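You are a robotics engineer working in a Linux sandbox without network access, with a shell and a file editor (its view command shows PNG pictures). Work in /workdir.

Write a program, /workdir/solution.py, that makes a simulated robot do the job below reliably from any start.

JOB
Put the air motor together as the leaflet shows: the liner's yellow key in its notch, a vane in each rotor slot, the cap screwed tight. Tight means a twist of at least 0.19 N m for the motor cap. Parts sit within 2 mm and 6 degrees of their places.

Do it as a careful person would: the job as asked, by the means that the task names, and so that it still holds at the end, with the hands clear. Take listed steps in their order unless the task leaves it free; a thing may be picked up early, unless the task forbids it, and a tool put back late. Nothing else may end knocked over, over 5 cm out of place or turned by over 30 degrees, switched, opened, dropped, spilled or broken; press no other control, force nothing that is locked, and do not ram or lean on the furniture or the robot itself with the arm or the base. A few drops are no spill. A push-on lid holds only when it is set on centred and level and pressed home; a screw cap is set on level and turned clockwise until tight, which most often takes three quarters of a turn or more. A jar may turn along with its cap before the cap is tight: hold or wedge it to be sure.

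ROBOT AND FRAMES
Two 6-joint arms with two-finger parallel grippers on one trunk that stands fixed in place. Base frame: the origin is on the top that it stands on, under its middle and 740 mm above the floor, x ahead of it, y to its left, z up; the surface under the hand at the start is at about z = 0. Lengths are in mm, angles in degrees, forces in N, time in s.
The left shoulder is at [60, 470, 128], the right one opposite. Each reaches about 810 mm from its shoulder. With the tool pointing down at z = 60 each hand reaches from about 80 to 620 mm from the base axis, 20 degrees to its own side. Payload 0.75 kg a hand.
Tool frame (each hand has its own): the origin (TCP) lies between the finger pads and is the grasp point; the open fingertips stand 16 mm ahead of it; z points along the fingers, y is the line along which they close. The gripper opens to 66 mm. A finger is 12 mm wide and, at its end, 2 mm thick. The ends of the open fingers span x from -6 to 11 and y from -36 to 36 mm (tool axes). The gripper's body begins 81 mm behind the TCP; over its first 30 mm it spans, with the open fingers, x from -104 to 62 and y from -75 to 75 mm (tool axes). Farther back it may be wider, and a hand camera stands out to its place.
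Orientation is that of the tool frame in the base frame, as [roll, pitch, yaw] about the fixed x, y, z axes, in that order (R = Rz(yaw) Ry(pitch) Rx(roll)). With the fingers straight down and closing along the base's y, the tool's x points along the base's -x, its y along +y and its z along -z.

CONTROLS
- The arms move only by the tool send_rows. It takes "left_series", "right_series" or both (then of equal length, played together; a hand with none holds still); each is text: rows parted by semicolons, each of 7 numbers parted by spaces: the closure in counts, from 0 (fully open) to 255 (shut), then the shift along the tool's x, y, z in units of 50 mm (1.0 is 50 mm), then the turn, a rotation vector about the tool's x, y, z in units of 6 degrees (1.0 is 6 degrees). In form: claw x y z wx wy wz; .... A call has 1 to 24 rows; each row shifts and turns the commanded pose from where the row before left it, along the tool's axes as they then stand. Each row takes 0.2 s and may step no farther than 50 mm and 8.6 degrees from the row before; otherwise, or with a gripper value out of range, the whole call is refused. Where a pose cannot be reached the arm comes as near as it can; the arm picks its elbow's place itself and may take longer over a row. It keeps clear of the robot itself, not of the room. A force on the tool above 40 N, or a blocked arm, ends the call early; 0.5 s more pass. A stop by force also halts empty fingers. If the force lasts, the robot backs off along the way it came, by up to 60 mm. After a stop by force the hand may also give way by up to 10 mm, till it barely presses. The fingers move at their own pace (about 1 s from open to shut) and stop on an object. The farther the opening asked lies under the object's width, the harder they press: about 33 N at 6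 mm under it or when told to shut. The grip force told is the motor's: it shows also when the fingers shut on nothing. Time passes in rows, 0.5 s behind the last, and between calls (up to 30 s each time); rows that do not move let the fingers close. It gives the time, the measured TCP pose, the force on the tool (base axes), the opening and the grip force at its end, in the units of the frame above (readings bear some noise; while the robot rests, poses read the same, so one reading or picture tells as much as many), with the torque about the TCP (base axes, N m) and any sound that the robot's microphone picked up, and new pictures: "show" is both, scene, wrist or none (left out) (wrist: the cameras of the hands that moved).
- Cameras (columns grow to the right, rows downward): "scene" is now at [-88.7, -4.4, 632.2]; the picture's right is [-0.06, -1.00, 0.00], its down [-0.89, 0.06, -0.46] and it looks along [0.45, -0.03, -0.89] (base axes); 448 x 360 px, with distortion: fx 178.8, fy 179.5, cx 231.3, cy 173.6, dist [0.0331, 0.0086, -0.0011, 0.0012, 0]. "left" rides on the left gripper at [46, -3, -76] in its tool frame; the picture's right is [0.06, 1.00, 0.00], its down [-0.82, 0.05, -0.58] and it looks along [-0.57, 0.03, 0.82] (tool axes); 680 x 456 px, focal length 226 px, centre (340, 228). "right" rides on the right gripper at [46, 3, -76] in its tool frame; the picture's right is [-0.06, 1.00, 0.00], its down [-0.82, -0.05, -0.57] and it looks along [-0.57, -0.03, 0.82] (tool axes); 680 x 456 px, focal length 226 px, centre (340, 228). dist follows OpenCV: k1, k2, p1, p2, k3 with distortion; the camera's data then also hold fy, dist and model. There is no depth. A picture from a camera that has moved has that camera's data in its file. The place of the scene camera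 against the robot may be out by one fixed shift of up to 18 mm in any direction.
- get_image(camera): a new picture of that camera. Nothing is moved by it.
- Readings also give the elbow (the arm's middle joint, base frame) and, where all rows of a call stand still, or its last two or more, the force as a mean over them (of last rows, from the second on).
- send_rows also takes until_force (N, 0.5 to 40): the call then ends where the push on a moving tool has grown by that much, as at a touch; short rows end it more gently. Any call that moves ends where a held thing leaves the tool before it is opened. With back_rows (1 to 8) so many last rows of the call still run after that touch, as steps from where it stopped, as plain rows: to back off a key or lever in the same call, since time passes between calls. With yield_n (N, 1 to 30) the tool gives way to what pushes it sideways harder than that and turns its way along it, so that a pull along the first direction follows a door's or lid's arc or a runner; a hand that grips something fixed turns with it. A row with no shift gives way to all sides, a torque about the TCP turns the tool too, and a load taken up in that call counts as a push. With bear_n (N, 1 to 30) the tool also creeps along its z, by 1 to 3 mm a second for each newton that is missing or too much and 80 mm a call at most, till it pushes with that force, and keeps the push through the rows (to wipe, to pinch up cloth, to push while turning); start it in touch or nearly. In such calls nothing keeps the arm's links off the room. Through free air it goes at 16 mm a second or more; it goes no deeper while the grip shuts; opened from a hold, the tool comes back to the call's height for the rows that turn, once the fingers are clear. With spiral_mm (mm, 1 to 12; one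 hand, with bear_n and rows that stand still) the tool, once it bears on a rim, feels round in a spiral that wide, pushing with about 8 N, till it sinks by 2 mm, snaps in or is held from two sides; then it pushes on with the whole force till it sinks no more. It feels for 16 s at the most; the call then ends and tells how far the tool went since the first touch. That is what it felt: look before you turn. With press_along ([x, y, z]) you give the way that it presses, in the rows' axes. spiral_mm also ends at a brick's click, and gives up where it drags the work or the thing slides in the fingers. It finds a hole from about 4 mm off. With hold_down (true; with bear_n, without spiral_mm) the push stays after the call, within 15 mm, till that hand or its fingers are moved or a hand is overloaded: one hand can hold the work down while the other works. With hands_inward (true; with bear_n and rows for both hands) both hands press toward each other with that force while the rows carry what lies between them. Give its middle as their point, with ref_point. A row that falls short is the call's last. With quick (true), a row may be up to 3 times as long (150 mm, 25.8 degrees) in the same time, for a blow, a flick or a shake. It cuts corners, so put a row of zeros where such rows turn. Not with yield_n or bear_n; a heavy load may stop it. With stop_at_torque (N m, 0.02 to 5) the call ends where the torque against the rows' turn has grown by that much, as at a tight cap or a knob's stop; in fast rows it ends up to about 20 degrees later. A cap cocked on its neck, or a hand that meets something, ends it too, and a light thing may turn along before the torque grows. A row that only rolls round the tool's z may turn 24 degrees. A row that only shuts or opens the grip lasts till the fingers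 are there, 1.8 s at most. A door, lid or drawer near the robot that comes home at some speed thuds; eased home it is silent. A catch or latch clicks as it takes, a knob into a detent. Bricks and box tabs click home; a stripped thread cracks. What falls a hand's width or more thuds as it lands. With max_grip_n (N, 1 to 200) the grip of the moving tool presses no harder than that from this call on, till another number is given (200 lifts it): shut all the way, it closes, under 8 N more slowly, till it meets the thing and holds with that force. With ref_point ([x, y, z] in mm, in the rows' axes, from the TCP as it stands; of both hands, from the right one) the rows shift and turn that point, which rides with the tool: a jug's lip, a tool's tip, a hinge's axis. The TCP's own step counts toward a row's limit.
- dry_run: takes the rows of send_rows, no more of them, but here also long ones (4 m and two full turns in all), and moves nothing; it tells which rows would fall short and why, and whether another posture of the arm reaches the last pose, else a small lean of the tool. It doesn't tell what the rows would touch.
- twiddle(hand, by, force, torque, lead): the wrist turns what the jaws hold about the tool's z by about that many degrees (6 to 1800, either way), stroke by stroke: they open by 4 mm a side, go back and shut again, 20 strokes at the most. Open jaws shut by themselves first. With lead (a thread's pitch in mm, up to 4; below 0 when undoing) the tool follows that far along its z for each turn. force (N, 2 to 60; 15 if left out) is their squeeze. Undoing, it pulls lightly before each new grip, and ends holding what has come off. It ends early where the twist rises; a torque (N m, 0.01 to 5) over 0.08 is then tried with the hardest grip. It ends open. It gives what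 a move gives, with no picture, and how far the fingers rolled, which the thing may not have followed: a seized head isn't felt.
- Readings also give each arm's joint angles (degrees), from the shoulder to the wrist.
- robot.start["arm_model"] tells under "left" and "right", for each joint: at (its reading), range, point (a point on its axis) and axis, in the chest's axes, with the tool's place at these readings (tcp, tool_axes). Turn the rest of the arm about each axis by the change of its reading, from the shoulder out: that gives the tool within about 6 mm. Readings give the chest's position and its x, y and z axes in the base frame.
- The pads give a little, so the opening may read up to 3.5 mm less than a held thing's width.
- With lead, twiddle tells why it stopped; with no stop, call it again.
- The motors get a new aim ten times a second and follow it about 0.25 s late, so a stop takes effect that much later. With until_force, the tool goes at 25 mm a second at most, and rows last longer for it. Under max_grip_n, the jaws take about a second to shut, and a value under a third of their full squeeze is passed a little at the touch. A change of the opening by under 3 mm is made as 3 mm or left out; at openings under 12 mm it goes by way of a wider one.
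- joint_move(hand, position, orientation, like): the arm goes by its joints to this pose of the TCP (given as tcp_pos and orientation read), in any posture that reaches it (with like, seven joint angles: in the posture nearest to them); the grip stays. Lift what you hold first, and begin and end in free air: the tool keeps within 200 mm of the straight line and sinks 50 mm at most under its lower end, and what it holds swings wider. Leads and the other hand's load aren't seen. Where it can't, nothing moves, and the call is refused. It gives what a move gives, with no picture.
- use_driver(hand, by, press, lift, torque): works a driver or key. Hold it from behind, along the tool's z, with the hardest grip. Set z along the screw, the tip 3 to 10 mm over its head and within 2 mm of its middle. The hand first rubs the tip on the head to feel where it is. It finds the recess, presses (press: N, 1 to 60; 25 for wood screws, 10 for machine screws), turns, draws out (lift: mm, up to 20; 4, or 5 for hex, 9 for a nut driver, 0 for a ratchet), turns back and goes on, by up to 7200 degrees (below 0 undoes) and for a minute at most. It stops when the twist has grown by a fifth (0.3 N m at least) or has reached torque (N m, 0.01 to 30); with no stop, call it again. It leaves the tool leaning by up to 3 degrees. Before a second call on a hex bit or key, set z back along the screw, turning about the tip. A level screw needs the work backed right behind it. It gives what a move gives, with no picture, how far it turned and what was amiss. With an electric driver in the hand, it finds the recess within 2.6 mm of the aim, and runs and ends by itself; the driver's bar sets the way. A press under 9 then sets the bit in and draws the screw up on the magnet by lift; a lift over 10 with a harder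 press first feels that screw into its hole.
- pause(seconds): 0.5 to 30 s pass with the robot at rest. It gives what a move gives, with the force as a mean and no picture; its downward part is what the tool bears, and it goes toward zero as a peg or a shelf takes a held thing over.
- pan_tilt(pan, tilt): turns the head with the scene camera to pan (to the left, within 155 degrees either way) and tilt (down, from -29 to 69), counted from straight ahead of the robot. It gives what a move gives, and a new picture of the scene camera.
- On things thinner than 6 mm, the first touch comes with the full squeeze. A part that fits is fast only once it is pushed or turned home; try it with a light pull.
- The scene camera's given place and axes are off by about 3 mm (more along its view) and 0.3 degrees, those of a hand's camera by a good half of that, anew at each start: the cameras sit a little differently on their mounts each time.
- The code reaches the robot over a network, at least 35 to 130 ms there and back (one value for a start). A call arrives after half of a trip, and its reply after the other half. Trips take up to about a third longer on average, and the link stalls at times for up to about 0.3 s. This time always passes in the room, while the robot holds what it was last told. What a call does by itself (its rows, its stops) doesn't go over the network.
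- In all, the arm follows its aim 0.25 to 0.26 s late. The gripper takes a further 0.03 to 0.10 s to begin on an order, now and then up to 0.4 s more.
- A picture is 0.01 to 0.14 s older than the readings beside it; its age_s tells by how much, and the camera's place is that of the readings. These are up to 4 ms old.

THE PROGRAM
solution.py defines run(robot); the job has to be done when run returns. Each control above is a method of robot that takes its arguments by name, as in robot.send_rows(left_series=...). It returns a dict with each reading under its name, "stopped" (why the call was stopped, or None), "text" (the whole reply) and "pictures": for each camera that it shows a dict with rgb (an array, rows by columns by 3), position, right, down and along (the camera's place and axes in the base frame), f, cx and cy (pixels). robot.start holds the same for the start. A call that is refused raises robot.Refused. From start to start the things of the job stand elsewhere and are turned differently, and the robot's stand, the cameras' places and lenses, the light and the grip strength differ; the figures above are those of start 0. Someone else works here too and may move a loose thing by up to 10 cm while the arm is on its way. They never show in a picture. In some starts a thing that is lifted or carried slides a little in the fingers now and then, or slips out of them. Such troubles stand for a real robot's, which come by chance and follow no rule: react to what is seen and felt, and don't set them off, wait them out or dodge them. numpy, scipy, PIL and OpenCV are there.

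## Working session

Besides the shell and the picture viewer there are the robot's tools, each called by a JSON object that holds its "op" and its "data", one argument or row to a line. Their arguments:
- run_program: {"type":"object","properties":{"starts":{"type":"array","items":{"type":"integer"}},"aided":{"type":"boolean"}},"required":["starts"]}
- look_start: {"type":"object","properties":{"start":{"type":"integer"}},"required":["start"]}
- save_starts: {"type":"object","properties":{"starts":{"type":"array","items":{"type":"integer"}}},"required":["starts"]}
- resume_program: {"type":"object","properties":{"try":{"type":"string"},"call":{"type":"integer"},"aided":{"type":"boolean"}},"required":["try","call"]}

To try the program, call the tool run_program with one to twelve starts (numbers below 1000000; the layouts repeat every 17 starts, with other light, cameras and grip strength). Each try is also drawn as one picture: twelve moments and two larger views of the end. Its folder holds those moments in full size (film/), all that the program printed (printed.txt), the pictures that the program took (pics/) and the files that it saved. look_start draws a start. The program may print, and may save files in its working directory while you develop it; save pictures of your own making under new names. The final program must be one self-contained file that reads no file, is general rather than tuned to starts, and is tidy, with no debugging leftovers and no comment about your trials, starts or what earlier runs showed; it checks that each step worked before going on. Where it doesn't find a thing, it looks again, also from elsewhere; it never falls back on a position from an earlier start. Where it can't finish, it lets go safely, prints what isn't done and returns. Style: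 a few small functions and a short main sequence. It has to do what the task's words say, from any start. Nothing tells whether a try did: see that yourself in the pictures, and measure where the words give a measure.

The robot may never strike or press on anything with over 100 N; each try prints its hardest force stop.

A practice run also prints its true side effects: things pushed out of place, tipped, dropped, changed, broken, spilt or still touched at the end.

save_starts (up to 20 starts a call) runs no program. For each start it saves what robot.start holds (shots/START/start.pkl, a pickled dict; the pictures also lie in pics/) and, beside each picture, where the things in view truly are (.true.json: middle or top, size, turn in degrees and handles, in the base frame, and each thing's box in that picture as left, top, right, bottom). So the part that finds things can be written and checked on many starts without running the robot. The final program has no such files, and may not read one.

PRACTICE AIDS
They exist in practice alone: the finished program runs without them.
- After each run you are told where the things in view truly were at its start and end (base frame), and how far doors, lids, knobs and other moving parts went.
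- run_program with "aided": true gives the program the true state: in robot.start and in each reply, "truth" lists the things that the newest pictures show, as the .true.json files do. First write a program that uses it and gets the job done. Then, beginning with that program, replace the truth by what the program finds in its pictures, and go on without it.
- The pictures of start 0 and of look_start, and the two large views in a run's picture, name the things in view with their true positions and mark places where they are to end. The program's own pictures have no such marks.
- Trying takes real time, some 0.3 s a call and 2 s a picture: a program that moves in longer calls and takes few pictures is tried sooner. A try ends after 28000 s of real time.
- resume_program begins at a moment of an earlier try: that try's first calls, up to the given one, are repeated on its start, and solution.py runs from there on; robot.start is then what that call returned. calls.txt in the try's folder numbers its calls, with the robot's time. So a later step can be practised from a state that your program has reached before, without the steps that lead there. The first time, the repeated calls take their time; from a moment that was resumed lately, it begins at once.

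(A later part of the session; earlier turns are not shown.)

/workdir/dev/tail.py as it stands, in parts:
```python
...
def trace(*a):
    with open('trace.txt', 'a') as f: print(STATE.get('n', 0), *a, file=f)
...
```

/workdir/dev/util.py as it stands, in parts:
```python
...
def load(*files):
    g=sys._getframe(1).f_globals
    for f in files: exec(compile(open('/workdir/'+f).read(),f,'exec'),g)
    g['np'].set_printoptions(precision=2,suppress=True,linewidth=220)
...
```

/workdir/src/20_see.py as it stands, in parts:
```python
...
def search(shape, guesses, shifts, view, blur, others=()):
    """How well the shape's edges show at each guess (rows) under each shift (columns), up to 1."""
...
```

{"op": "run_program", "data": {
  "starts": [214,215,220,223,231,236,262,270,276,264],
  "aided": true
}}

```text
start 214: the program ran to its end; ended at 578 s after 530 calls; force stops 0; side effects: none; picture: runs/059_start214/film.png
truly, at the start (base frame, mm): slotted rotor middle [334.0, 109.0, 27.0], turned -27.0 degrees; cylinder liner middle [138.0, 21.0, 17.0], turned 159.0 degrees; brass end plate middle [332.0, 8.0, 5.0], turned -1.0 degrees; motor cap middle [113.0, -235.0, 22.0], turned -28.0 degrees; torch middle [615.0, -470.0, 22.0], turned -105.0 degrees; notebook middle [575.0, 480.0, 7.0], turned -84.0 degrees; vane block middle [115.0, 258.0, 8.0], turned -99.0 degrees; leaflet middle [561.0, 2.0, 133.0], turned -86.0 degrees
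truly, at the end (base frame, mm): slotted rotor middle [245.0, 0.0, 79.0], turned -33.0 degrees; rotor vane middle [239.0, -10.0, 79.0], turned -123.0 degrees; rotor vane middle [255.0, -6.0, 79.0], turned -33.0 degrees; rotor vane middle [235.0, 7.0, 79.0], turned 149.0 degrees; rotor vane middle [252.0, 10.0, 79.0], turned -123.0 degrees; cylinder liner middle [243.0, 0.0, 79.0], turned -91.0 degrees; brass end plate middle [332.0, 8.0, 5.0], turned -1.0 degrees; motor cap middle [113.0, -235.0, 22.0], turned -28.0 degrees; vane block middle [116.0, 257.0, 8.0], turned -99.0 degrees; leaflet middle [561.0, 2.0, 133.0], turned -86.0 degrees; notebook middle [575.0, 480.0, 7.0], turned -84.0 degrees
Trouble: the vane does not go in.
True

start 215: the program ran to its end; ended at 541 s after 502 calls; force stops 0; side effects: none; picture: runs/059_start215/film.png
truly, at the start (base frame, mm): slotted rotor middle [101.0, 123.0, 27.0], turned 143.0 degrees; rotor vane middle [252.0, 236.0, 21.0], turned 35.0 degrees; rotor vane middle [272.0, 206.0, 21.0], turned 35.0 degrees; rotor vane middle [293.0, 177.0, 21.0], turned 35.0 degrees; rotor vane middle [314.0, 147.0, 21.0], turned 35.0 degrees; cylinder liner middle [335.0, -30.0, 17.0], turned 65.0 degrees; brass end plate middle [264.0, -210.0, 5.0], turned 107.0 degrees; motor cap middle [194.0, -78.0, 22.0], turned -23.0 degrees; leaflet middle [559.0, 25.0, 133.0], turned -84.0 degrees; vane block middle [263.0, 219.0, 8.0], turned -55.0 degrees; notebook middle [575.0, 530.0, 7.0], turned -84.0 degrees
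truly, at the end (base frame, mm): slotted rotor middle [245.0, 50.0, 79.0], turned 162.0 degrees; rotor vane middle [256.0, 46.0, 79.0], turned -19.0 degrees; rotor vane middle [249.0, 62.0, 79.0], turned -111.0 degrees; rotor vane middle [234.0, 54.0, 79.0], turned -18.0 degrees; rotor vane middle [241.0, 39.0, 79.0], turned -109.0 degrees; cylinder liner middle [243.0, 50.0, 79.0], turned -89.0 degrees; brass end plate middle [264.0, -210.0, 5.0], turned 107.0 degrees; motor cap middle [194.0, -78.0, 22.0], turned -23.0 degrees; vane block middle [265.0, 219.0, 8.0], turned -55.0 degrees; leaflet middle [559.0, 25.0, 133.0], turned -84.0 degrees; torch middle [615.0, -420.0, 22.0], turned -105.0 degrees
True

start 220: the program ran to its end; ended at 671 s after 616 calls; force stops 0; side effects: none; picture: runs/059_start220/film.png
truly, at the start (base frame, mm): slotted rotor middle [385.0, -35.0, 17.0], turned -88.0 degrees; rotor vane middle [336.0, 177.0, 21.0], turned -24.0 degrees; rotor vane middle [321.0, 144.0, 21.0], turned -24.0 degrees; rotor vane middle [307.0, 111.0, 21.0], turned -24.0 degrees; rotor vane middle [292.0, 78.0, 21.0], turned -24.0 degrees; cylinder liner middle [282.0, -226.0, 17.0], turned -107.0 degrees; brass end plate middle [169.0, -65.0, 5.0], turned -60.0 degrees; motor cap middle [298.0, -348.0, 22.0], turned 172.0 degrees; vane block middle [328.0, 159.0, 8.0], turned -114.0 degrees; leaflet middle [559.0, -132.0, 133.0], turned -106.0 degrees
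truly, at the end (base frame, mm): slotted rotor middle [295.0, -100.0, 79.0], turned -118.0 degrees; rotor vane middle [285.0, -94.0, 79.0], turned -31.0 degrees; rotor vane middle [289.0, -111.0, 79.0], turned -119.0 degrees; rotor vane middle [301.0, -90.0, 79.0], turned -119.0 degrees; rotor vane middle [305.0, -105.0, 79.0], turned -29.0 degrees; cylinder liner middle [293.0, -100.0, 79.0], turned -91.0 degrees; brass end plate middle [169.0, -65.0, 5.0], turned -60.0 degrees; motor cap middle [298.0, -348.0, 22.0], turned 172.0 degrees; leaflet middle [559.0, -132.0, 133.0], turned -106.0 degrees; vane block middle [330.0, 168.0, 8.0], turned -115.0 degrees; notebook middle [625.0, 380.0, 7.0], turned -84.0 degrees
True

start 223: the program ran to its end; ended at 524 s after 464 calls; force stops 0; side effects: none; picture: runs/059_start223/film.png
truly, at the start (base frame, mm): slotted rotor middle [443.0, -28.0, 27.0], turned -49.0 degrees; rotor vane middle [391.0, 138.0, 21.0], turned 29.0 degrees; rotor vane middle [409.0, 107.0, 21.0], turned 29.0 degrees; rotor vane middle [426.0, 75.0, 21.0], turned 29.0 degrees; rotor vane middle [444.0, 44.0, 21.0], turned 29.0 degrees; cylinder liner middle [172.0, -275.0, 17.0], turned 147.0 degrees; brass end plate middle [372.0, -284.0, 5.0], turned -154.0 degrees; motor cap middle [271.0, -120.0, 22.0], turned -136.0 degrees; vane block middle [401.0, 121.0, 8.0], turned -61.0 degrees; leaflet middle [635.0, -113.0, 133.0], turned -89.0 degrees
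truly, at the end (base frame, mm): slotted rotor middle [295.0, 0.0, 79.0], turned -30.0 degrees; rotor vane middle [301.0, 10.0, 79.0], turned -117.0 degrees; rotor vane middle [285.0, 5.0, 79.0], turned -28.0 degrees; rotor vane middle [307.0, -6.0, 79.0], turned -26.0 degrees; rotor vane middle [289.0, -11.0, 79.0], turned -115.0 degrees; cylinder liner middle [293.0, 0.0, 79.0], turned -90.0 degrees; brass end plate middle [372.0, -284.0, 5.0], turned -154.0 degrees; motor cap middle [271.0, -120.0, 22.0], turned -136.0 degrees; vane block middle [402.0, 121.0, 8.0], turned -60.0 degrees; leaflet middle [635.0, -113.0, 133.0], turned -89.0 degrees; torch middle [665.0, -470.0, 22.0], turned -105.0 degrees
True

start 231: the program ran to its end; ended at 585 s after 506 calls; force stops 0; side effects: none; picture: runs/059_start231/film.png
truly, at the start (base frame, mm): slotted rotor middle [334.0, 109.0, 27.0], turned -27.0 degrees; rotor vane middle [118.0, 278.0, 21.0], turned -9.0 degrees; rotor vane middle [113.0, 243.0, 21.0], turned -9.0 degrees; cylinder liner middle [138.0, 21.0, 17.0], turned 159.0 degrees; brass end plate middle [332.0, 8.0, 5.0], turned -1.0 degrees; motor cap middle [113.0, -235.0, 22.0], turned -28.0 degrees; torch middle [615.0, -470.0, 22.0], turned -105.0 degrees; vane block middle [115.0, 258.0, 8.0], turned -99.0 degrees; notebook middle [575.0, 480.0, 7.0], turned -84.0 degrees
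truly, at the end (base frame, mm): slotted rotor middle [245.0, 0.0, 79.0], turned -34.0 degrees; rotor vane middle [252.0, 10.0, 79.0], turned -124.0 degrees; rotor vane middle [255.0, -7.0, 79.0], turned -31.0 degrees; rotor vane middle [235.0, 6.0, 79.0], turned -32.0 degrees; rotor vane middle [239.0, -10.0, 79.0], turned -122.0 degrees; cylinder liner middle [244.0, 0.0, 79.0], turned -90.0 degrees; brass end plate middle [332.0, 8.0, 5.0], turned -1.0 degrees; motor cap middle [113.0, -235.0, 22.0], turned -28.0 degrees; vane block middle [115.0, 257.0, 8.0], turned -99.0 degrees; leaflet middle [561.0, 2.0, 133.0], turned -86.0 degrees; torch middle [615.0, -470.0, 22.0], turned -105.0 degrees
True

start 236: the program ran to its end; ended at 632 s after 591 calls; force stops 0; side effects: none; picture: runs/059_start236/film.png
truly, at the start (base frame, mm): slotted rotor middle [316.0, 52.0, 27.0], turned 176.0 degrees; cylinder liner middle [220.0, -241.0, 17.0], turned -12.0 degrees; brass end plate middle [307.0, -207.0, 5.0], turned -165.0 degrees; motor cap middle [229.0, -517.0, 22.0], turned 76.0 degrees; leaflet middle [504.0, -205.0, 133.0], turned -77.0 degrees; vane block middle [129.0, 160.0, 8.0], turned -116.0 degrees; notebook middle [575.0, 380.0, 7.0], turned -84.0 degrees
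truly, at the end (base frame, mm): slotted rotor middle [245.0, -100.0, 79.0], turned 161.0 degrees; rotor vane middle [249.0, -88.0, 79.0], turned -110.0 degrees; rotor vane middle [257.0, -104.0, 79.0], turned -19.0 degrees; rotor vane middle [241.0, -112.0, 79.0], turned -111.0 degrees; rotor vane middle [234.0, -96.0, 79.0], turned -19.0 degrees; cylinder liner middle [243.0, -100.0, 79.0], turned -92.0 degrees; brass end plate middle [307.0, -207.0, 5.0], turned -165.0 degrees; motor cap middle [229.0, -517.0, 22.0], turned 76.0 degrees; leaflet middle [504.0, -205.0, 133.0], turned -77.0 degrees; vane block middle [129.0, 162.0, 8.0], turned -116.0 degrees; notebook middle [575.0, 380.0, 7.0], turned -84.0 degrees
True

start 262: the program ran to its end; ended at 613 s after 582 calls; force stops 0; side effects: none; picture: runs/059_start262/film.png
truly, at the start (base frame, mm): slotted rotor middle [404.0, 225.0, 27.0], turned 55.0 degrees; rotor vane middle [233.0, 177.0, 21.0], turned 9.0 degrees; rotor vane middle [239.0, 142.0, 21.0], turned 9.0 degrees; rotor vane middle [245.0, 106.0, 21.0], turned 9.0 degrees; rotor vane middle [250.0, 70.0, 21.0], turned 9.0 degrees; cylinder liner middle [384.0, -173.0, 17.0], turned 119.0 degrees; brass end plate middle [306.0, -349.0, 5.0], turned 13.0 degrees; motor cap middle [264.0, -50.0, 22.0], turned -98.0 degrees; vane block middle [237.0, 157.0, 8.0], turned -81.0 degrees; leaflet middle [623.0, -127.0, 133.0], turned -73.0 degrees
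truly, at the end (base frame, mm): slotted rotor middle [345.0, -50.0, 79.0], turned -13.0 degrees; rotor vane middle [357.0, -53.0, 79.0], turned -13.0 degrees; rotor vane middle [348.0, -38.0, 79.0], turned -104.0 degrees; rotor vane middle [342.0, -62.0, 79.0], turned -104.0 degrees; rotor vane middle [333.0, -48.0, 79.0], turned -13.0 degrees; cylinder liner middle [343.0, -50.0, 79.0], turned -90.0 degrees; brass end plate middle [306.0, -349.0, 5.0], turned 13.0 degrees; motor cap middle [264.0, -50.0, 22.0], turned -98.0 degrees; vane block middle [236.0, 160.0, 8.0], turned -81.0 degrees; leaflet middle [623.0, -127.0, 133.0], turned -73.0 degrees
True

start 270: the program ran to its end; ended at 641 s after 609 calls; force stops 0; side effects: none; picture: runs/059_start270/film.png
truly, at the start (base frame, mm): slotted rotor middle [316.0, 52.0, 27.0], turned 176.0 degrees; cylinder liner middle [220.0, -241.0, 17.0], turned -12.0 degrees; brass end plate middle [307.0, -207.0, 5.0], turned -165.0 degrees; motor cap middle [229.0, -517.0, 22.0], turned 76.0 degrees; leaflet middle [504.0, -205.0, 133.0], turned -77.0 degrees; vane block middle [129.0, 160.0, 8.0], turned -116.0 degrees; notebook middle [575.0, 380.0, 7.0], turned -84.0 degrees
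truly, at the end (base frame, mm): slotted rotor middle [245.0, -100.0, 79.0], turned 167.0 degrees; rotor vane middle [248.0, -88.0, 79.0], turned -105.0 degrees; rotor vane middle [257.0, -103.0, 79.0], turned -15.0 degrees; rotor vane middle [233.0, -97.0, 79.0], turned 167.0 degrees; rotor vane middle [242.0, -113.0, 79.0], turned 73.0 degrees; cylinder liner middle [243.0, -100.0, 79.0], turned -91.0 degrees; brass end plate middle [307.0, -207.0, 5.0], turned -165.0 degrees; motor cap middle [229.0, -517.0, 22.0], turned 76.0 degrees; leaflet middle [504.0, -205.0, 133.0], turned -77.0 degrees; vane block middle [130.0, 163.0, 8.0], turned -116.0 degrees; notebook middle [575.0, 380.0, 7.0], turned -84.0 degrees
Trouble: the vane does not go in.
True

start 276: the program ran to its end; ended at 537 s after 466 calls; force stops 0; side effects: none; picture: runs/059_start276/film.png
truly, at the start (base frame, mm): slotted rotor middle [244.0, -9.0, 27.0], turned -23.0 degrees; rotor vane middle [283.0, 151.0, 21.0], turned -28.0 degrees; rotor vane middle [266.0, 119.0, 21.0], turned -28.0 degrees; rotor vane middle [249.0, 88.0, 21.0], turned -28.0 degrees; rotor vane middle [232.0, 56.0, 21.0], turned -28.0 degrees; cylinder liner middle [305.0, -244.0, 17.0], turned -145.0 degrees; brass end plate middle [372.0, -40.0, 5.0], turned 87.0 degrees; motor cap middle [85.0, -75.0, 22.0], turned 102.0 degrees; vane block middle [273.0, 133.0, 8.0], turned -118.0 degrees; leaflet middle [538.0, 8.0, 133.0], turned -84.0 degrees; notebook middle [525.0, 380.0, 7.0], turned -84.0 degrees
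truly, at the end (base frame, mm): slotted rotor middle [195.0, -100.0, 79.0], turned -23.0 degrees; rotor vane middle [206.0, -105.0, 79.0], turned -25.0 degrees; rotor vane middle [184.0, -95.0, 79.0], turned -24.0 degrees; rotor vane middle [190.0, -112.0, 79.0], turned -111.0 degrees; rotor vane middle [200.0, -89.0, 79.0], turned 69.0 degrees; cylinder liner middle [193.0, -100.0, 79.0], turned -89.0 degrees; brass end plate middle [372.0, -40.0, 5.0], turned 87.0 degrees; motor cap middle [85.0, -75.0, 22.0], turned 102.0 degrees; vane block middle [275.0, 135.0, 8.0], turned -118.0 degrees; leaflet middle [538.0, 8.0, 133.0], turned -84.0 degrees; notebook middle [525.0, 380.0, 7.0], turned -84.0 degrees
True

start 264: the program ran to its end; ended at 572 s after 489 calls; force stops 0; side effects: none; picture: runs/059_start264/film.png
truly, at the start (base frame, mm): slotted rotor middle [132.0, 3.0, 27.0], turned -15.0 degrees; rotor vane middle [327.0, 285.0, 21.0], turned -3.0 degrees; rotor vane middle [326.0, 249.0, 21.0], turned -3.0 degrees; rotor vane middle [324.0, 213.0, 21.0], turned -3.0 degrees; rotor vane middle [322.0, 177.0, 21.0], turned -3.0 degrees; cylinder liner middle [214.0, 181.0, 17.0], turned 126.0 degrees; brass end plate middle [226.0, -345.0, 5.0], turned -38.0 degrees; motor cap middle [94.0, -146.0, 22.0], turned -67.0 degrees; vane block middle [326.0, 265.0, 8.0], turned -93.0 degrees; leaflet middle [607.0, 57.0, 133.0], turned -89.0 degrees
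truly, at the end (base frame, mm): slotted rotor middle [245.0, 0.0, 79.0], turned -29.0 degrees; rotor vane middle [255.0, -6.0, 79.0], turned -29.0 degrees; rotor vane middle [235.0, 5.0, 79.0], turned -28.0 degrees; rotor vane middle [240.0, -10.0, 79.0], turned -117.0 degrees; rotor vane middle [251.0, 10.0, 79.0], turned -119.0 degrees; cylinder liner middle [244.0, 0.0, 79.0], turned -90.0 degrees; brass end plate middle [226.0, -345.0, 5.0], turned -38.0 degrees; motor cap middle [94.0, -146.0, 22.0], turned -67.0 degrees; vane block middle [327.0, 269.0, 8.0], turned -92.0 degrees; leaflet middle [607.0, 57.0, 133.0], turned -89.0 degrees; torch middle [615.0, -470.0, 22.0], turned -105.0 degrees
True
```

```bash
cd /workdir && for s in 214 215 220 223 231 236 262 270 276 264; do echo == $s; grep -E "RADII|TROUBLE|DOWN" runs/059_start$s/trace.txt | cut -c1-200; done
```

```text
== 214
293 TROUBLE the vane does not go in
449  RADII right [13.7 12.8 12.  13.3] 0.7 0.3 T[245, 0, 79] y-30 t0 TRUE [14.42 12.21 11.66 13.89] skew [-1, -1, -2, -1][(0, 0, 79, -30), (-2, 0, 79, -91)]
469   DOWN left 1 60 [18.49 -2.59 42.24] [4.0, -6.7, 14.5]
489  RADII left [12.7 12.7 11.7 13.6] 0.68 0.27 T[245, 0, 79] y-33 t0 TRUE [12.21 12.21 11.66 13.89] skew [1, 2, 0, 0][(0, 0, 79, -33), (-2, 0, 79, -91)]
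508   DOWN right 1 -34 [17.82  1.2  43.29] [5.1, 6.9, 14.7]
530  RADII right [12.4 12.1 12.1 12.5] 0.68 0.31 T[245, 0, 79] y-33 t0 TRUE [12.21 12.21 11.66 11.66] skew [0, 2, 0, 0][(0, 0, 79, -33), (-2, 0, 79, -91)]
== 215
427  RADII left [14.5 12.6 11.6 13.8] 0.68 0.27 T[245, 50, 79] y159 t0 TRUE [14.32 11.7  11.7  14.32] skew [-2, 0, 0, 0][(0, 0, 79, 159), (-2, 0, 79, -90)]
445   DOWN left 1 70 [19.08 -0.48 44.01] [0.8, -1.3, 18.0]
464  RADII left [13.4 12.4 11.5 14.2] 0.68 0.25 T[245, 50, 79] y157 t0 TRUE [13.   11.7  11.7  14.32] skew [0, 2, 1, 2][(0, 0, 79, 157), (-1, 0, 79, -90)]
482   DOWN left 0 -21 [19.64 -0.62 43.12] [1.7, -2.2, 12.2]
502  RADII left [12.9 12.3 12.2 11.9] 0.69 0.27 T[245, 50, 79] y162 t0 TRUE [12.65 11.7  11.7  11.7 ] skew [-3, 0, -1, -1][(0, 0, 79, 162), (-2, 0, 79, -89)]
== 220
545  RADII right [14.6 11.8 12.2 12.5] 0.69 0.33 T[295, -100, 79] y-120 t0 TRUE [14.76 11.66 11.66 12.53] skew [1, 0, -3, 0][(0, 0, 79, -120), (-2, 0, 79, -92)]
564   DOWN right 0 -29 [19.08  0.89 42.08] [5.2, 4.6, 15.0]
581  RADII right [13.9 11.9 12.  12.5] 0.68 0.32 T[295, -100, 79] y-119 t0 TRUE [13.42 11.66 11.66 12.53] skew [0, 0, -3, 0][(0, 0, 79, -119), (-2, 0, 79, -91)]
598   DOWN right 0 -27 [18.85  1.03 41.62] [6.1, 5.2, 13.5]
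616  RADII right [11.6 11.7 12.  12.4] 0.69 0.31 T[295, -100, 79] y-118 t0 TRUE [11.18 11.66 11.66 12.53] skew [-1, -1, -3, -1][(0, 0, 79, -118), (-2, 0, 79, -91)]
== 223
425  RADII left [13.  11.9 12.2 12.4] 0.69 0.32 T[295, 0, 79] y-24 t0 TRUE [13.42 11.18 12.08 13.42] skew [-2, -4, 2, -1][(0, 0, 79, -24), (-2, 0, 79, -90)]
444   DOWN left 1 66 [18.31 -2.33 42.33] [5.8, -8.6, 17.0]
464  RADII left [11.7 11.9 12.  12.7] 0.71 0.34 T[295, 0, 79] y-30 t0 TRUE [11.66 11.18 12.53 13.42] skew [3, 2, 5, 4][(0, 0, 79, -30), (-2, 0, 79, -90)]
== 231
431  RADII right [14.4 11.8 11.6 11.5] 0.69 0.29 T[245, 0, 79] y-30 t0 TRUE [14.42 11.66 11.66 11.66] skew [-4, 0, 0, 0][(0, 0, 79, -30), (-1, 0, 79, -89)]
450   DOWN left 1 60 [18.88 -1.24 42.89] [4.2, -7.7, 15.0]
470  RADII left [13.4 11.7 11.7 11.9] 0.69 0.28 T[245, 0, 79] y-34 t0 TRUE [13.04 11.66 11.66 12.21] skew [0, 3, 3, 3][(0, 0, 79, -34), (-1, 0, 79, -89)]
487   DOWN left 1 56 [18.26 -0.28 43.21] [1.0, -2.5, 9.0]
506  RADII left [12.3 12.  11.9 12. ] 0.69 0.3 T[245, 0, 79] y-34 t0 TRUE [12.21 11.66 11.66 12.21] skew [0, 2, 2, 3][(0, 0, 79, -34), (-1, 0, 79, -90)]
== 236
448  RADII right [14.2 13.6 11.9 12.9] 0.68 0.32 T[245, -100, 79] y161 t0 TRUE [14.87 13.93 11.7  12.65] skew [-3, -3, 0, -3][(0, 0, 79, 161), (-1, 0, 79, -92)]
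468   DOWN right 0 -18 [19.01  1.82 42.  ] [4.5, 5.4, 15.2]
485  RADII right [13.1 13.4 11.7 12.8] 0.69 0.27 T[245, -100, 79] y161 t0 TRUE [13.6  13.93 11.7  12.65] skew [-1, -3, 0, -3][(0, 0, 79, 161), (-1, 0, 79, -92)]
503   DOWN right 0 72 [19.52 -0.04 42.01] [2.8, 6.7, 14.8]
521  RADII right [13.3 13.5 11.8 12.4] 0.69 0.29 T[245, -100, 79] y161 t0 TRUE [12.65 13.93 11.7  12.65] skew [0, -3, 0, -3][(0, 0, 79, 161), (-2, 0, 79, -92)]
537   DOWN right 0 71 [19.53  0.22 42.65] [3.4, 6.1, 14.8]
555  RADII right [13.2 12.5 11.8 12.6] 0.69 0.28 T[245, -100, 79] y161 t0 TRUE [12.65 11.7  11.7  12.65] skew [0, -3, 0, -3][(0, 0, 79, 161), (-2, 0, 79, -91)]
574   DOWN right 0 -18 [17.05  1.88 42.36] [2.7, 3.0, 13.0]
591  RADII right [12.9 12.7 11.9 12.5] 0.68 0.27 T[245, -100, 79] y161 t0 TRUE [12.65 12.65 11.7  12.65] skew [0, -1, 0, -2][(0, 0, 79, 161), (-2, 0, 79, -92)]
== 262
453  RADII right [13.8 13.6 12.6 12.2] 0.69 0.29 T[345, -50, 79] y-8 t0 TRUE [14.14 13.15 12.17 12.04] skew [2, 3, 1, 0][(0, 0, 79, -8), (-2, 0, 79, -90)]
471   DOWN right 1 -8 [18.8   0.51 42.67] [3.3, 1.7, 9.6]
493  RADII right [13.2 13.5 12.2 12.3] 0.68 0.27 T[345, -50, 79] y-8 t0 TRUE [13.15 13.15 12.17 12.17] skew [1, 2, 1, 0][(0, 0, 79, -8), (-2, 0, 79, -90)]
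513   DOWN left 5 82 [17.85 -0.89 42.5 ] [6.2, -7.5, 14.6]
539  RADII right [13.3 12.5 11.7 12.2] 0.69 0.26 T[345, -50, 79] y-14 t0 TRUE [13.34 12.37 12.17 12.37] skew [2, 0, 1, 0][(0, 0, 79, -14), (-1, 0, 79, -90)]
557   DOWN right 1 -14 [17.96  1.62 42.44] [6.1, 6.4, 14.4]
582  RADII right [12.7 12.8 11.8 12.2] 0.7 0.27 T[345, -50, 79] y-13 t0 TRUE [12.37 12.37 12.17 12.37] skew [0, -1, 0, -1][(0, 0, 79, -13), (-2, 0, 79, -90)]
== 270
419 TROUBLE the vane does not go in
470  RADII right [14.6 13.2 11.7 13.3] 0.68 0.36 T[245, -100, 79] y159 t0 TRUE [14.87 13.93 11.7  13.93] skew [1, 0, 3, -1][(0, 0, 79, 159), (-2, 0, 79, -93)]
488   DOWN right 0 -20 [18.83  0.74 41.92] [2.0, 3.3, 11.1]
506  RADII right [13.3 13.3 11.8 12.9] 0.7 0.34 T[245, -100, 79] y164 t0 TRUE [13.6 13.6 11.7 13.6] skew [0, -4, -1, -4][(0, 0, 79, 164), (-2, 0, 79, -92)]
523   DOWN right 0 -15 [18.15  1.74 41.43] [2.5, 2.2, 12.9]
540  RADII right [12.6 13.5 11.9 12.7] 0.69 0.32 T[245, -100, 79] y166 t0 TRUE [12.37 13.34 11.4  13.34] skew [-1, -4, -1, -5][(0, 0, 79, 166), (-2, 0, 79, -92)]
559   DOWN right 0 77 [17.92  0.5  41.89] [-1.4, -4.0, 6.7]
576  RADII right [12.5 13.4 11.5 12.7] 0.68 0.37 T[245, -100, 79] y166 t0 TRUE [12.37 13.34 11.4  13.34] skew [-1, -2, 0, -4][(0, 0, 79, 166), (-2, 0, 79, -91)]
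592   DOWN right 0 77 [18.59  0.94 41.96] [4.1, 7.8, 13.7]
609  RADII right [12.3 13.1 11.9 12.8] 0.68 0.35 T[245, -100, 79] y167 t0 TRUE [12.37 12.37 12.37 13.34] skew [-2, -2, 0, -4][(0, 0, 79, 167), (-2, 0, 79, -91)]
== 276
431  RADII right [13.2 12.1 12.9 12.6] 0.71 0.26 T[195, -100, 79] y-24 t0 TRUE [13.   12.53 13.   12.08] skew [3, 0, 3, -2][(0, 0, 79, -24), (-2, 0, 79, -90)]
449   DOWN right 0 65 [19.41  0.33 42.6 ] [2.9, 7.3, 17.3]
466  RADII right [12.8 12.2 12.6 12.9] 0.69 0.24 T[195, -100, 79] y-23 t0 TRUE [12.08 12.08 13.   12.08] skew [2, -1, 2, -2][(0, 0, 79, -23), (-2, 0, 79, -89)]
== 264
446  RADII right [11.8 13.3 11.9 11.8] 0.69 0.28 T[245, 0, 79] y-27 t0 TRUE [11.66 13.89 11.18 11.18] skew [-2, -1, -1, 1][(0, 0, 79, -27), (-1, 0, 79, -91)]
465   DOWN left 1 62 [17.87 -2.84 42.62] [4.7, -8.0, 15.5]
489  RADII left [11.8 11.9 11.8 11.8] 0.68 0.27 T[245, 0, 79] y-29 t0 TRUE [11.66 11.66 11.18 11.18] skew [0, 0, 1, 2][(0, 0, 79, -29), (-1, 0, 79, -90)]
```

```bash
cd /workdir && python3 - <<'P'
import glob,re,numpy as np
D=[]
for f in glob.glob('runs/05[5-9]_*/trace.txt'):
    for l in open(f):
        m=re.search(r'RADII (\w+) \[([^\]]*)\].*TRUE \[([^\]]*)\]',l)
        if m:
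            a=np.array(m[2].split(),float); t=np.array(m[3].split(),float)
            if '059' in f: D+= [(k,a[k],t[k],m[1]=='left') for k in range(4)]
D=np.array(D); e=D[:,1]-D[:,2]
print(len(D),e.mean(),e.std())
for lo,hi in((11,12),(12,12.5),(12.5,13),(13,13.5),(13.5,15)):
    s=(D[:,1]>=lo)&(D[:,1]<hi); print(lo,hi,s.sum(),e[s].mean().round(2),e[s].std().round(2))
for k in range(4):
    s=D[:,0]==k; print(k,e[s].mean().round(2),e[s].std().round(2))
P
cat dev/reach2.py; cat dev/housings.json
```

```text
128 0.06320312500000012 0.4124108494453491
11 12 37 0.14 0.31
12 12.5 26 0.07 0.38
12.5 13 31 0.15 0.47
13 13.5 18 -0.09 0.47
13.5 15 16 -0.14 0.37
0 0.09 0.36
1 0.18 0.43
2 0.1 0.32
3 -0.12 0.46
from reach import *
B=bench_for(3);B.fitted=[]
for t in B.parts+[B.block]: t.pose=None
B.heights*=CELLS[...,0]<130
for x in (195,245,295,345):
  for y in (-100,-50,0,50,100):
    B.housing.pose=H=shift(x,y);out=[]
    for k in range(4):
        worst=None
        for sl in (30,45,60):
            rot=shift(x,y,FLOOR-9.8)@turn(2,bearing(B.arms[0],H[:,3])+sl*DEG)
            t=(rot@QUARTERS[k]@shift(19,0,VANE_TOP)@turn(1,np.array([8,14,20])*DEG)[:,None]@shift(-5)@downward([0,np.pi])@inv(PAD)).reshape(-1,4,4)
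            c=[effort(B,A,t,0,[]).min() for A in B.arms]
            if worst is None or min(c)>min(worst): worst=c
        out.append(worst)
    print(x,y,*[np.round(o,1) for o in out])
{"4": [195, -100], "5": [195, 50], "6": [295, -50], "7": [345, -50], "3": [295, 0]}
```

```bash
cd /workdir && cat src/20_see.py src/30_shapes.py
```

```text
# ------------------------------------------------------------------ seeing

GREY, TINT, RED = 0, 1, 2  # a picture's channels: brightness (the table's is 1), blue - red, red - green
FAR_FIT = 6, 5, 4, 3, 2, 1.5, 1.5  # how far off, in pixels, edges are sought in each round of a fit
Fit = namedtuple("Fit", "pose share proof firmness")
# A shape gives its edges as seen from an eye, is made of tubes (bore, radius, bottom, top) and boxes (half length,
# half width, bottom, top), and has poses in which it rests. The fingers span its width at the height of its hold.
Shape = namedtuple("Shape", "name edges tubes boxes rests width hold top", defaults=[None] * 4)


class View:
    """A picture, white-balanced and free of distortion, with the pose of its camera."""

    def __init__(self, picture, pose, white):
        self.pose, self.eye = pose, pose[:3, 3]
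        self.focus = np.array([picture["f"], picture.get("fy", picture["f"])])
        self.centre = np.array([picture["cx"], picture["cy"]]) - 0.5
        rgb = picture["rgb"].astype(np.float32) / np.float32(white)
        if "dist" in picture:
            lens = np.vstack([np.column_stack([np.diag(self.focus), self.centre]), [0, 0, 1]])
            rgb = cv2.undistort(rgb, lens, np.array(picture["dist"], float))
        red, green, blue = np.moveaxis(rgb, -1, 0)
        self.image = cv2.GaussianBlur(np.dstack([rgb.mean(2), blue - red, red - green]), (0, 0), 0.6)
        self.free = np.pad(np.ones(np.subtract(rgb.shape[:2], 8), np.uint8), 4)

    def project(self, points):
        seen = (points - self.eye) @ self.pose[:3, :3]
        return seen[..., :2] / np.maximum(seen[..., 2:], 1) * self.focus + self.centre

    def cover(self, outline, margin):
        """Leaves out the part of the picture inside this outline in space."""
        corners = np.int32(np.clip(self.project(outline), -5000, 5000))
        cv2.fillPoly(self.free, [corners], 0)
        cv2.polylines(self.free, [corners], True, 0, 2 * margin + 1)

    def pixels(self, spots):
        """Rows and columns of the pixels at these spots, kept inside the picture."""
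        whole = np.clip(np.rint(spots), 0, np.array(self.free.shape[::-1]) - 1).astype(int)
        return whole[..., 1], whole[..., 0]

    def normals(self, points, tangents):
        """Where edge points show, and the direction across the edge there."""
        spots = self.project(points)
        along = self.project(points + 0.1 * tangents) - spots
        along /= norm(along, axis=-1, keepdims=True) + 1e-9
        return spots, np.stack([-along[..., 1], along[..., 0]], -1)

    def seek(self, spots, normals, kinds, reach):
        """How far along each normal the picture's edge lies, and how strong it is."""
        steps = np.arange(-reach - 1, reach + 1.01, 0.5)
        line = spots[:, None] + steps[:, None] * normals[:, None]
        beside = normals[:, None, ::-1] * [1, -1]
        profile = sum(cv2.remap(self.image, np.float32(line + k * beside), None, cv2.INTER_CUBIC) for k in (-1, 0, 1))
        each = np.arange(len(spots))
        profile = profile[each, :, kinds[:, 0].astype(int)] / 3
        slope, steps = profile[:, 2:] - profile[:, :-2], steps[2:-2]
        slope = np.where(kinds[:, 1:] == 0, np.abs(slope), slope * kinds[:, 1:])
        before, at, after = slope[:, :-2], slope[:, 1:-1], slope[:, 2:]
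        peaks = np.maximum(at, 0) * (at >= before) * (at >= after)
        best = each, np.argmax(peaks * np.exp(-0.5 * (steps / reach) ** 2), 1)
        fine = 0.25 * (before - after)[best] / np.minimum((before - 2 * at + after)[best], -1e-6)
        return steps[best[1]] + np.clip(fine, -0.5, 0.5), peaks[best]

    @lru_cache(maxsize=8)
    def slopes(self, blur):
        """The direction of the picture's slope where it has an edge, fading to zero where it has none."""
        image = cv2.GaussianBlur(self.image, (0, 0), blur)
        slope = np.stack([cv2.Sobel(image, -1, 1, 0), cv2.Sobel(image, -1, 0, 1)], -1) * blur / 8
        return slope / np.sqrt((slope ** 2).sum(-1, keepdims=True) + 0.03 ** 2) * self.free[..., None, None]


def edge(points, tangents, kind):
    """Rows of point, tangent and kind. The kind is a channel and the sign of its step on crossing
    the edge to the right of the tangent, as seen by the camera; 0 stands for either sign."""
    return np.column_stack([points, np.broadcast_to(tangents, points.shape), np.tile(kind, (len(points), 1))])


def moved(rows, pose):
    return np.column_stack([carry(pose, rows[:, :3]), rows[:, 3:6] @ pose[:3, :3].T, rows[:, 6:]])


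def line(a, b, kind, count=12):
    a, b = np.array(a, float), np.array(b, float)
    return edge(np.linspace(a, b, count + 2)[1:-1], (b - a) / norm(b - a), kind)


def outline(corners, kind, count=12):
    return np.vstack([line(a, b, kind, count) for a, b in zip(corners, np.roll(corners, -1, 0))])


def rectangle(x, y, z, kind, count=16):
    return outline([(x, y, z), (-x, y, z), (-x, -y, z), (x, -y, z)], kind, count)


def ring(eye, radius, z, kind, half=0, x=0.0):
    """A circle, or its half near to (1) or far from (-1) the eye. Its kind counts outward."""
    angle = np.linspace(0, 2 * np.pi, int(16 + 2 * radius), endpoint=False)
    out = np.column_stack([np.cos(angle), np.sin(angle), 0 * angle])
    points = out * radius + [x, 0, z]
    rows = edge(points, np.cross([0, 0, np.sign(eye[2] - z)], out), kind)
    return rows[half * ((eye - points) * out).sum(1) >= 0]


def flanks(eye, radius, bottom, top, kind):
    """The two sides of a cylinder's silhouette. Their kind counts outward."""
    spread = np.arccos(min(1, radius / np.hypot(*eye[:2])))
    (x, y), (u, v) = [radius * np.array([np.cos(a), np.sin(a)]) for a in np.arctan2(eye[1], eye[0]) + [spread, -spread]]
    count = int(spread * (top - bottom) / 3)
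    return np.vstack([line((x, y, bottom), (x, y, top), kind, count), line((u, v, top), (u, v, bottom), kind, count)])


def drum(eye, bottom, top, kind):
    """The silhouette of a cylinder, from the radius and height of its two rims. Its kind counts outward."""
    return np.vstack([ring(eye, *top, kind, np.sign(top[1] - eye[2])),
                      ring(eye, *bottom, kind, np.sign(eye[2] - bottom[1])),
                      flanks(eye, (bottom[0] + top[0]) / 2, bottom[1], top[1], kind)])


def cuboid(eye, xs, ys, zs, kind, pace=1.5):
    """The silhouette of a box. Its kind counts outward."""
    corners = np.stack(np.meshgrid(xs, ys, zs), -1).reshape(-1, 3)
    rays = corners - eye
    outermost = (np.cross(rays[:, None], rays) @ rays.T).max(2) + np.eye(8) < 1e-4
    return np.vstack([line(a, b, kind, int(norm(b - a) / pace)) for a, b in corners[np.argwhere(outermost)]])


def inside(shape, points, margin):
    """Which points, given in the shape's frame, lie in it or within the margin of it."""
    x, y, z = np.moveaxis(points, -1, 0)
    hit = np.zeros(x.shape, bool)
    for bore, radius, bottom, top in shape.tubes:
        distance = np.hypot(x, y)
        hit |= (distance > bore - margin) & (distance < radius + margin) & (z > bottom - margin) & (z < top + margin)
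    for length, width, bottom, top in shape.boxes:
        hit |= (np.abs(x) < length + margin) & (np.abs(y) < width + margin) & (z > bottom - margin) & (z < top + margin)
    return hit


def visible_edges(shape, pose, view, others, every=1):
    """The shape's edges, in its frame, that neither it nor the other things hide."""
    rows = shape.edges(carry(inv(pose), view.eye[None])[0])[::every]
    points = carry(pose, rows[:, :3])
    rays = view.eye - points
    rays = points[:, None] + (rays / norm(rays, axis=1, keepdims=True))[:, None] * np.arange(1.5, 110, 1.5)[:, None]
    hidden = inside(shape, carry(inv(pose), rays), -0.3)
    for other, place in others:
        if norm((place - pose)[:2, 3]) < 60 + 2 * max(max(solid[:2]) for solid in other.tubes + other.boxes):
            hidden[:, 1:] |= inside(other, carry(inv(place), rays[:, 1:]), 0.3)
    return rows[~hidden.any(1)]


def search(shape, guesses, shifts, view, blur, others=()):
    """How well the shape's edges show at each guess (rows) under each shift (columns), up to 1."""
    slopes, scores = view.slopes(blur), []
    for guess in guesses:
        rows = visible_edges(shape, guess, view, others, 2)
        points = carry(guess, rows[:, :3])
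        normals = view.normals(points, rows[:, 3:6] @ guess[:3, :3].T)[1]
        at = view.pixels(view.project(points + shifts[:, None]))
        slope = slopes[(*at, rows[:, 6].astype(int))]
        across = (slope * normals).sum(-1)
        match = np.where(rows[:, 7] == 0, 2 * across ** 2 - (slope ** 2).sum(-1), across * rows[:, 7])
        scores.append(match.sum(1) / (0.7 * view.free[at].sum(1) + 0.3 * len(rows) + 1))
    return np.array(scores)


def doubt(across, height=0.0, tip=0.0, yaw=0.0):
    """Steps by which a pose may be off, in mm and degrees."""
    return np.diag([across, across, height, tip * DEG, tip * DEG, yaw * DEG])


def grid(reach, step, heights=(0,)):
    line = np.arange(-round(reach / step), round(reach / step) + 1) * step
    return np.stack(np.meshgrid(line, line, heights), -1).reshape(-1, 3)


def matches(shape, guesses, shifts, views, blur, others=()):
    """The score and pose of each guess at its best shift, the best first."""
    scores = np.mean([search(shape, guesses, shifts, view, blur, others) for view in views], 0)
    return [(scores[k].max(), shift(*shifts[scores[k].argmax()]) @ guesses[k]) for k in np.argsort(-scores.max(1))]


def best_match(*arguments):
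    return matches(*arguments)[0]


def fit(shape, pose, views, doubt, others=(), reaches=(4, 3, 2, 1.5, 1.5)):
    """Draws a pose onto the edges in the pictures. The rows of doubt are the steps by which the
    given pose may be off. Gives the pose, the share of its edge points found, how many more were
    found than missed, and how firmly they fix the pose."""
    expected, prior = pose, inv(doubt.T @ doubt + np.diag([1e-3] * 3 + [1e-7] * 3))
    for reach in reaches:
        firmness, pull, found = np.zeros((6, 6)), prior @ gap(expected, pose), []
        for view in views:
            rows = visible_edges(shape, pose, view, others)
            rows = rows[view.free[view.pixels(view.project(carry(pose, rows[:, :3])))] > 0]
            if not len(rows):
                continue
            spots, normals = view.normals(carry(pose, rows[:, :3]), rows[:, 3:6] @ pose[:3, :3].T)
            offset, strength = view.seek(spots, normals, rows[:, 6:], reach)
            moved = [view.project(carry(nudged(pose, step), rows[:, :3])) - spots for step in np.eye(6) * 1e-4]
            slope = (np.array(moved) * normals).sum(-1) / 1e-4
            weight = strength ** 2 / (strength ** 2 + 0.04 ** 2) / (1 + (3 * offset / reach) ** 2)
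            firmness += (slope * weight) @ slope.T
            pull += slope @ (weight * offset)
            found.extend((strength > 0.025) & (np.abs(offset) < 0.9))
        pose = nudged(pose, np.linalg.solve(firmness + prior, pull))
    return Fit(pose, sum(found) / max(len(found) + 3, 40), 2 * sum(found) - len(found), firmness)


# ------------------------------------------------------------------ the things

BLUE, WARM, BROWN, DARK, EITHER = (TINT, -1), (TINT, 1), (RED, -1), (GREY, 1), (GREY, 0)  # inside an edge
NOT_BLUE = WARM
ECCENTRIC = 1.6  # the liner's bore lies off its middle, away from the key
QUARTERS = turn(2, np.arange(4) * 90 * DEG)
VANE_TOP = 42.8  # its height on the rotor
FLOOR, RIM, LINER_TOP, CAP_ON = 62.1, 75.0, 96.1, 72.0  # heights in the housing


def housing_edges(eye):
    body = np.vstack([ring(eye, 29.1, 33.5, BLUE), flanks(eye, 29, 32, 62, BLUE), ring(eye, 29.3, 61.7, BLUE, -1),
                      ring(eye, 26.05, RIM, BLUE, -1), ring(eye, 23.75, RIM, NOT_BLUE, 1),
                      ring(eye, 22.7, FLOOR, NOT_BLUE, -1), ring(eye, 5.05, 61.7, DARK)])
    at_notch = (body[:, 0] < -15) & (np.abs(body[:, 1]) < 7) & (body[:, 2] > 60)
    return np.vstack([rectangle(44.7, 74.5, 9.2, EITHER), moved(rectangle(36.9, 41.1, 32.5, EITHER), shift(-0.5)),
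                      body[~at_notch]])


def slot_edges(eye):
    """The dark slot along x: its lips down the rotor's side, and its bevelled mouth at the end in view."""
    up = np.sign(eye[2] - 26.5)
    rows = []
    for side in (1, -1):
        if eye[0] > 17 + 0.15 * abs(eye[1]):
            rows.append(line(*[(16.95, side * 1.7, 41.5), (16.95, side * 1.7, 11.5)][::-side], DARK, 14))
        height = up * (eye[2] - 26.5) - 16.5
        shows = height > 1.7 * (side * eye[1] - 2.7)
        for half, z, kind in [(1.7, 15, DARK), (2.7, 16.7, EITHER)] if shows else [(2.7, 16.7, DARK)]:
            ends = [(x, side * half, 26.5 + up * z) for x in (7, 17)]
            rows.append(line(*ends[::-int(side * up)], kind, 6))
    return np.vstack(rows)


def rotor_edges(eye):
    rims = np.vstack([ring(eye, 17, 43.2, EITHER), ring(eye, 17, 9.8, EITHER)])
    slots = [moved(slot_edges(eye @ quarter[:3, :3]), quarter) for quarter in QUARTERS]
    return np.vstack([rims[np.abs(rims[:, :2]).min(1) > 3], flanks(eye, 17, 10, 43, EITHER), *slots,
                      flanks(eye, 3.95, 43, 52, EITHER), flanks(eye, 3.95, 1, 10, EITHER),
                      ring(eye, 2.9, 53, EITHER), ring(eye, 2.9, 0, EITHER)])


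def key_edges(eye):
    return cuboid(eye, (-25.8, -22.7), (-3.5, 3.5), (0.9, 13), WARM, 0.7)


def liner_edges(eye):
    up = np.sign(eye[2] - 17)
    body = np.vstack([drum(eye, (22.7, 0), (23.0, 33.4), DARK), ring(eye, 19.75, 17 + 15.3 * up, DARK, -1, ECCENTRIC),
                      ring(eye, 19.7, 17 + 17 * up, EITHER, 1, ECCENTRIC)])
    at_key = (body[:, 0] < -20) & (np.abs(body[:, 1]) < 5) & (body[:, 2] < 13)
    return np.vstack([body[~at_key], key_edges(eye)])


def plate_edges(eye):
    return np.vstack([drum(eye, (22.45, 0), (22.7, 9.6), WARM),
                      ring(eye, 11.1, 10.1, BLUE), ring(eye, 11.1, -0.1, BLUE)])


def cap_edges(eye):
    return np.vstack([drum(eye, (29.4, 0.7), (29.2, 43), BLUE), ring(eye, 7.95, 43.4, EITHER)])


def vane_edges(eye):
    return cuboid(eye, (-4.85, 4.85), (-1.4, 1.4), (0, 33), BROWN, 0.7)


def block_edges(eye):
    return rectangle(25, 105, 15, (GREY, -1), 30)


def finger_edges(width):
    rows = []
    for side in (1, -1):
        far, near = np.array([-1.6, side * width / 2, 15.5]), np.array([8.3, side * width / 2, 15.5])
        for a, b in ((far + [-16.3, side * 4.5, -45], far), (far, near),
                     (near + [0, side * 1.9, 0], near + [4.8, side * 12.6, -24])):
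            rows.append(line(*(a, b)[::-side], DARK))
    return np.vstack(rows)


def finger_outline(width, side):
    corners = [(8.6, 0, 16), (-1.3, 0, 16), (-24, 5, -50), (-20, 4, -75), (10, 300, -75), (18, 300, -35), (14, 12, -12)]
    return (np.array(corners) + [0, width / 2, 0]) * [1, side, 1]


def spins(step, span=360):
    return turn(2, np.arange(0, span, step) * DEG)


def tipped(angle, height, length, yaws=spins(15), rolls=np.eye(4)):
    """The ways in which a part may rest, tipped by this angle and with its middle at this height."""
    return (shift(z=height) @ yaws[:, None] @ turn(1, angle * DEG) @ rolls @ shift(z=-length / 2)).reshape(-1, 4, 4)


def resting(width, length, yaws):
    """Upright, upside down and on its side."""
    return np.vstack([yaws, tipped(180, length / 2, length, yaws), tipped(90, width / 2, length)])


def centre(shape):
    return np.array([0, 0, max(solid[3] for solid in shape.tubes + shape.boxes) / 2])


def turned_over(shape):
    return shift(*2 * centre(shape)) @ turn(0, np.pi)


MAST = Shape("mast", None, [(-1, 51, 0, 100), (-1, 35, 0, 700)], [])
WALL = Shape("wall", None, [], [(150, 1000, -50, 1000)])
BEHIND = shift(600)  # the middle of the wall's box, from the housing: the wall looks just like the table
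HOUSING = Shape("housing", housing_edges, [(-1, 29, 0, FLOOR), (23.7, 26, FLOOR, RIM)],
                [(45, 75, 0, 9), (37, 41, 0, 32)])
BLOCK = Shape("vane block", block_edges, [], [(25, 105, 0, 15)], spins(4, 180))
ROTOR = Shape("rotor", rotor_edges, [(-1, 17, 11.3, 41.7), (-1, 4, 0, 53)], [],
              np.vstack([spins(10, 90), tipped(35.5, 23.4, 53, rolls=spins(15, 90)),
                         tipped(90, 17, 53, spins(15, 180), spins(15, 90))]), 34, 31, 43)
LINER = Shape("liner", liner_edges, [(20.5, 22.8, 0, 34)], [], resting(45.6, 34, spins(10)), 45.6, 21, 34)
KEY = Shape("key", key_edges, LINER.tubes, [])
VANE = Shape("vane", vane_edges, [], [(5, 1.5, 0, 33)], None, 3, 24, 33)
PLATE = Shape("end plate", plate_edges, [(5, 22.7, 0, 10)], [],
              np.vstack([spins(360), tipped(90, 22.7, 10, spins(15, 180))]), 45.4, 3, 10)
CAP = Shape("cap", cap_edges, [(7.8, 29.3, 0, 43)], [], resting(58.6, 43, spins(360)), 58.6, 28, 43)
LEANS = np.vstack([spins(30) @ turn(1, angle * DEG) @ inv(spins(30)) for angle in (7, 14, 21, 28)])
EITHER_WAY_UP = "rotor", "end plate"
```

```bash
cd /workdir && ls runs/059_start214 && python3 - <<'P'
import glob,pickle,re,numpy as np
H={}
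for f in sorted(glob.glob('runs/0[3-5]*/log.pkl')):
    s=int(re.search(r'start(\d+)',f)[1])
    if s%17 in H: continue
    try:
        d=pickle.load(open(f,'rb'))
        H[s%17]=np.round(d[2][:2,3])
    except Exception as e: pass
for k in sorted(H): print(k,H[k])
P
cd dev && sed 's/np.array(\[8,14,20\])/np.array([2,8,14,20])/' reach2.py > reach3.py && python3 reach2.py | tail -10; echo; python3 reach3.py | tail -10
```

```text
calls.txt
film
film.png
log.pkl
pics
printed.txt
solution.py
trace.txt
0 [342. -52.]
1 [339.  50.]
2 [301.   0.]
3 [296.   2.]
4 [ 195. -101.]
5 [195.  51.]
6 [292. -49.]
7 [354. -45.]
8 [148.   3.]
9 [247.  -3.]
10 [244.  -1.]
11 [247.  52.]
12 [239.   5.]
13 [349.  51.]
14 [244.  52.]
15 [251. -98.]
16 [299. -95.]
Traceback (most recent call last):
  File "/workdir/dev/reach2.py", line 2, in <module>
    B=bench_for(3);B.fitted=[]
  File "/workdir/dev/reach.py", line 6, in bench_for
    start=pickle.load(open(f'shots/{s}/start.pkl','rb'))
                      ~~~~^^^^^^^^^^^^^^^^^^^^^^^^^^^^^
FileNotFoundError: [Errno 2] No such file or directory: 'shots/3/start.pkl'
Traceback (most recent call last):
  File "/workdir/dev/reach3.py", line 2, in <module>
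    B=bench_for(3);B.fitted=[]
  File "/workdir/dev/reach.py", line 6, in bench_for
    start=pickle.load(open(f'shots/{s}/start.pkl','rb'))
                      ~~~~^^^^^^^^^^^^^^^^^^^^^^^^^^^^^
FileNotFoundError: [Errno 2] No such file or directory: 'shots/3/start.pkl'
```

```bash
cd /workdir && python3 dev/reach2.py; echo; python3 dev/reach3.py | tail -10
```

```text
195 -100 [inf 0.3] [2.6 0.1] [2.6 0.3] [inf 0.1]
195 -50 [inf 0.3] [0.4 0.1] [0.4 0.3] [inf 0.1]
195 0 [0.5 0.3] [0.2 0.9] [0.2 0.3] [0.3 0.1]
195 50 [0.2 1.9] [0.2 inf] [0.2 1.5] [0.5 0.1]
195 100 [0.2 inf] [0.2 inf] [0.2 inf] [0.2 0.7]
245 -100 [inf 0.3] [inf 0.1] [inf 0.3] [inf 0.1]
245 -50 [inf 0.3] [0.7 0.1] [0.7 0.3] [inf 0.1]
245 0 [0.9 0.4] [0.2 3.2] [0.2 0.3] [0.9 0.1]
245 50 [0.2 inf] [0.2 inf] [0.2 1.8] [0.2 0.2]
245 100 [0.2 inf] [0.2 inf] [0.2 inf] [0.2 0.7]
295 -100 [inf 0.3] [2.2 0.1] [4.4 0.3] [inf 0.1]
295 -50 [inf 0.3] [1.4 0.7] [0.8 0.3] [inf 0.1]
295 0 [2.9 2.2] [0.2 inf] [0.2 0.3] [inf 0.1]
295 50 [0.4 inf] [0.2 inf] [0.2 2. ] [0.4 0.4]
295 100 [0.2 inf] [0.2 inf] [0.2 inf] [0.2 1.2]
345 -100 [inf 0.3] [inf 0.2] [inf 0.3] [inf 0.1]
345 -50 [inf 1.2] [3.7 inf] [0.8 0.3] [inf 0.1]
345 0 [inf inf] [0.7 inf] [0.7 0.6] [inf 0.3]
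345 50 [2.5 inf] [0.2 inf] [0.2 3. ] [2.5 0.9]
345 100 [0.2 inf] [0.2 inf] [0.2 inf] [0.2 3.5]

295 -100 [inf 0.2] [2.2 0. ] [4.4 0.2] [inf  0.]
295 -50 [inf 0.2] [0.5 0. ] [0.8 0.2] [inf  0.]
295 0 [1.4 1.2] [0.2 3.2] [0.2 0.3] [2.2 0. ]
295 50 [0.1 inf] [0.1 inf] [0.1 2. ] [0.1 0.3]
295 100 [0.1 inf] [0.1 inf] [0.1 inf] [0.1 1.2]
345 -100 [inf 0.2] [inf  0.] [inf 0.2] [inf  0.]
345 -50 [inf 0.4] [3.7 0.9] [0.8 0.2] [inf  0.]
345 0 [inf inf] [0.7 inf] [0.7 0.6] [inf 0.3]
345 50 [0.7 inf] [0.1 inf] [0.1 3. ] [0.7 0.9]
345 100 [0.1 inf] [0.1 inf] [0.1 inf] [0.1 3.5]
```

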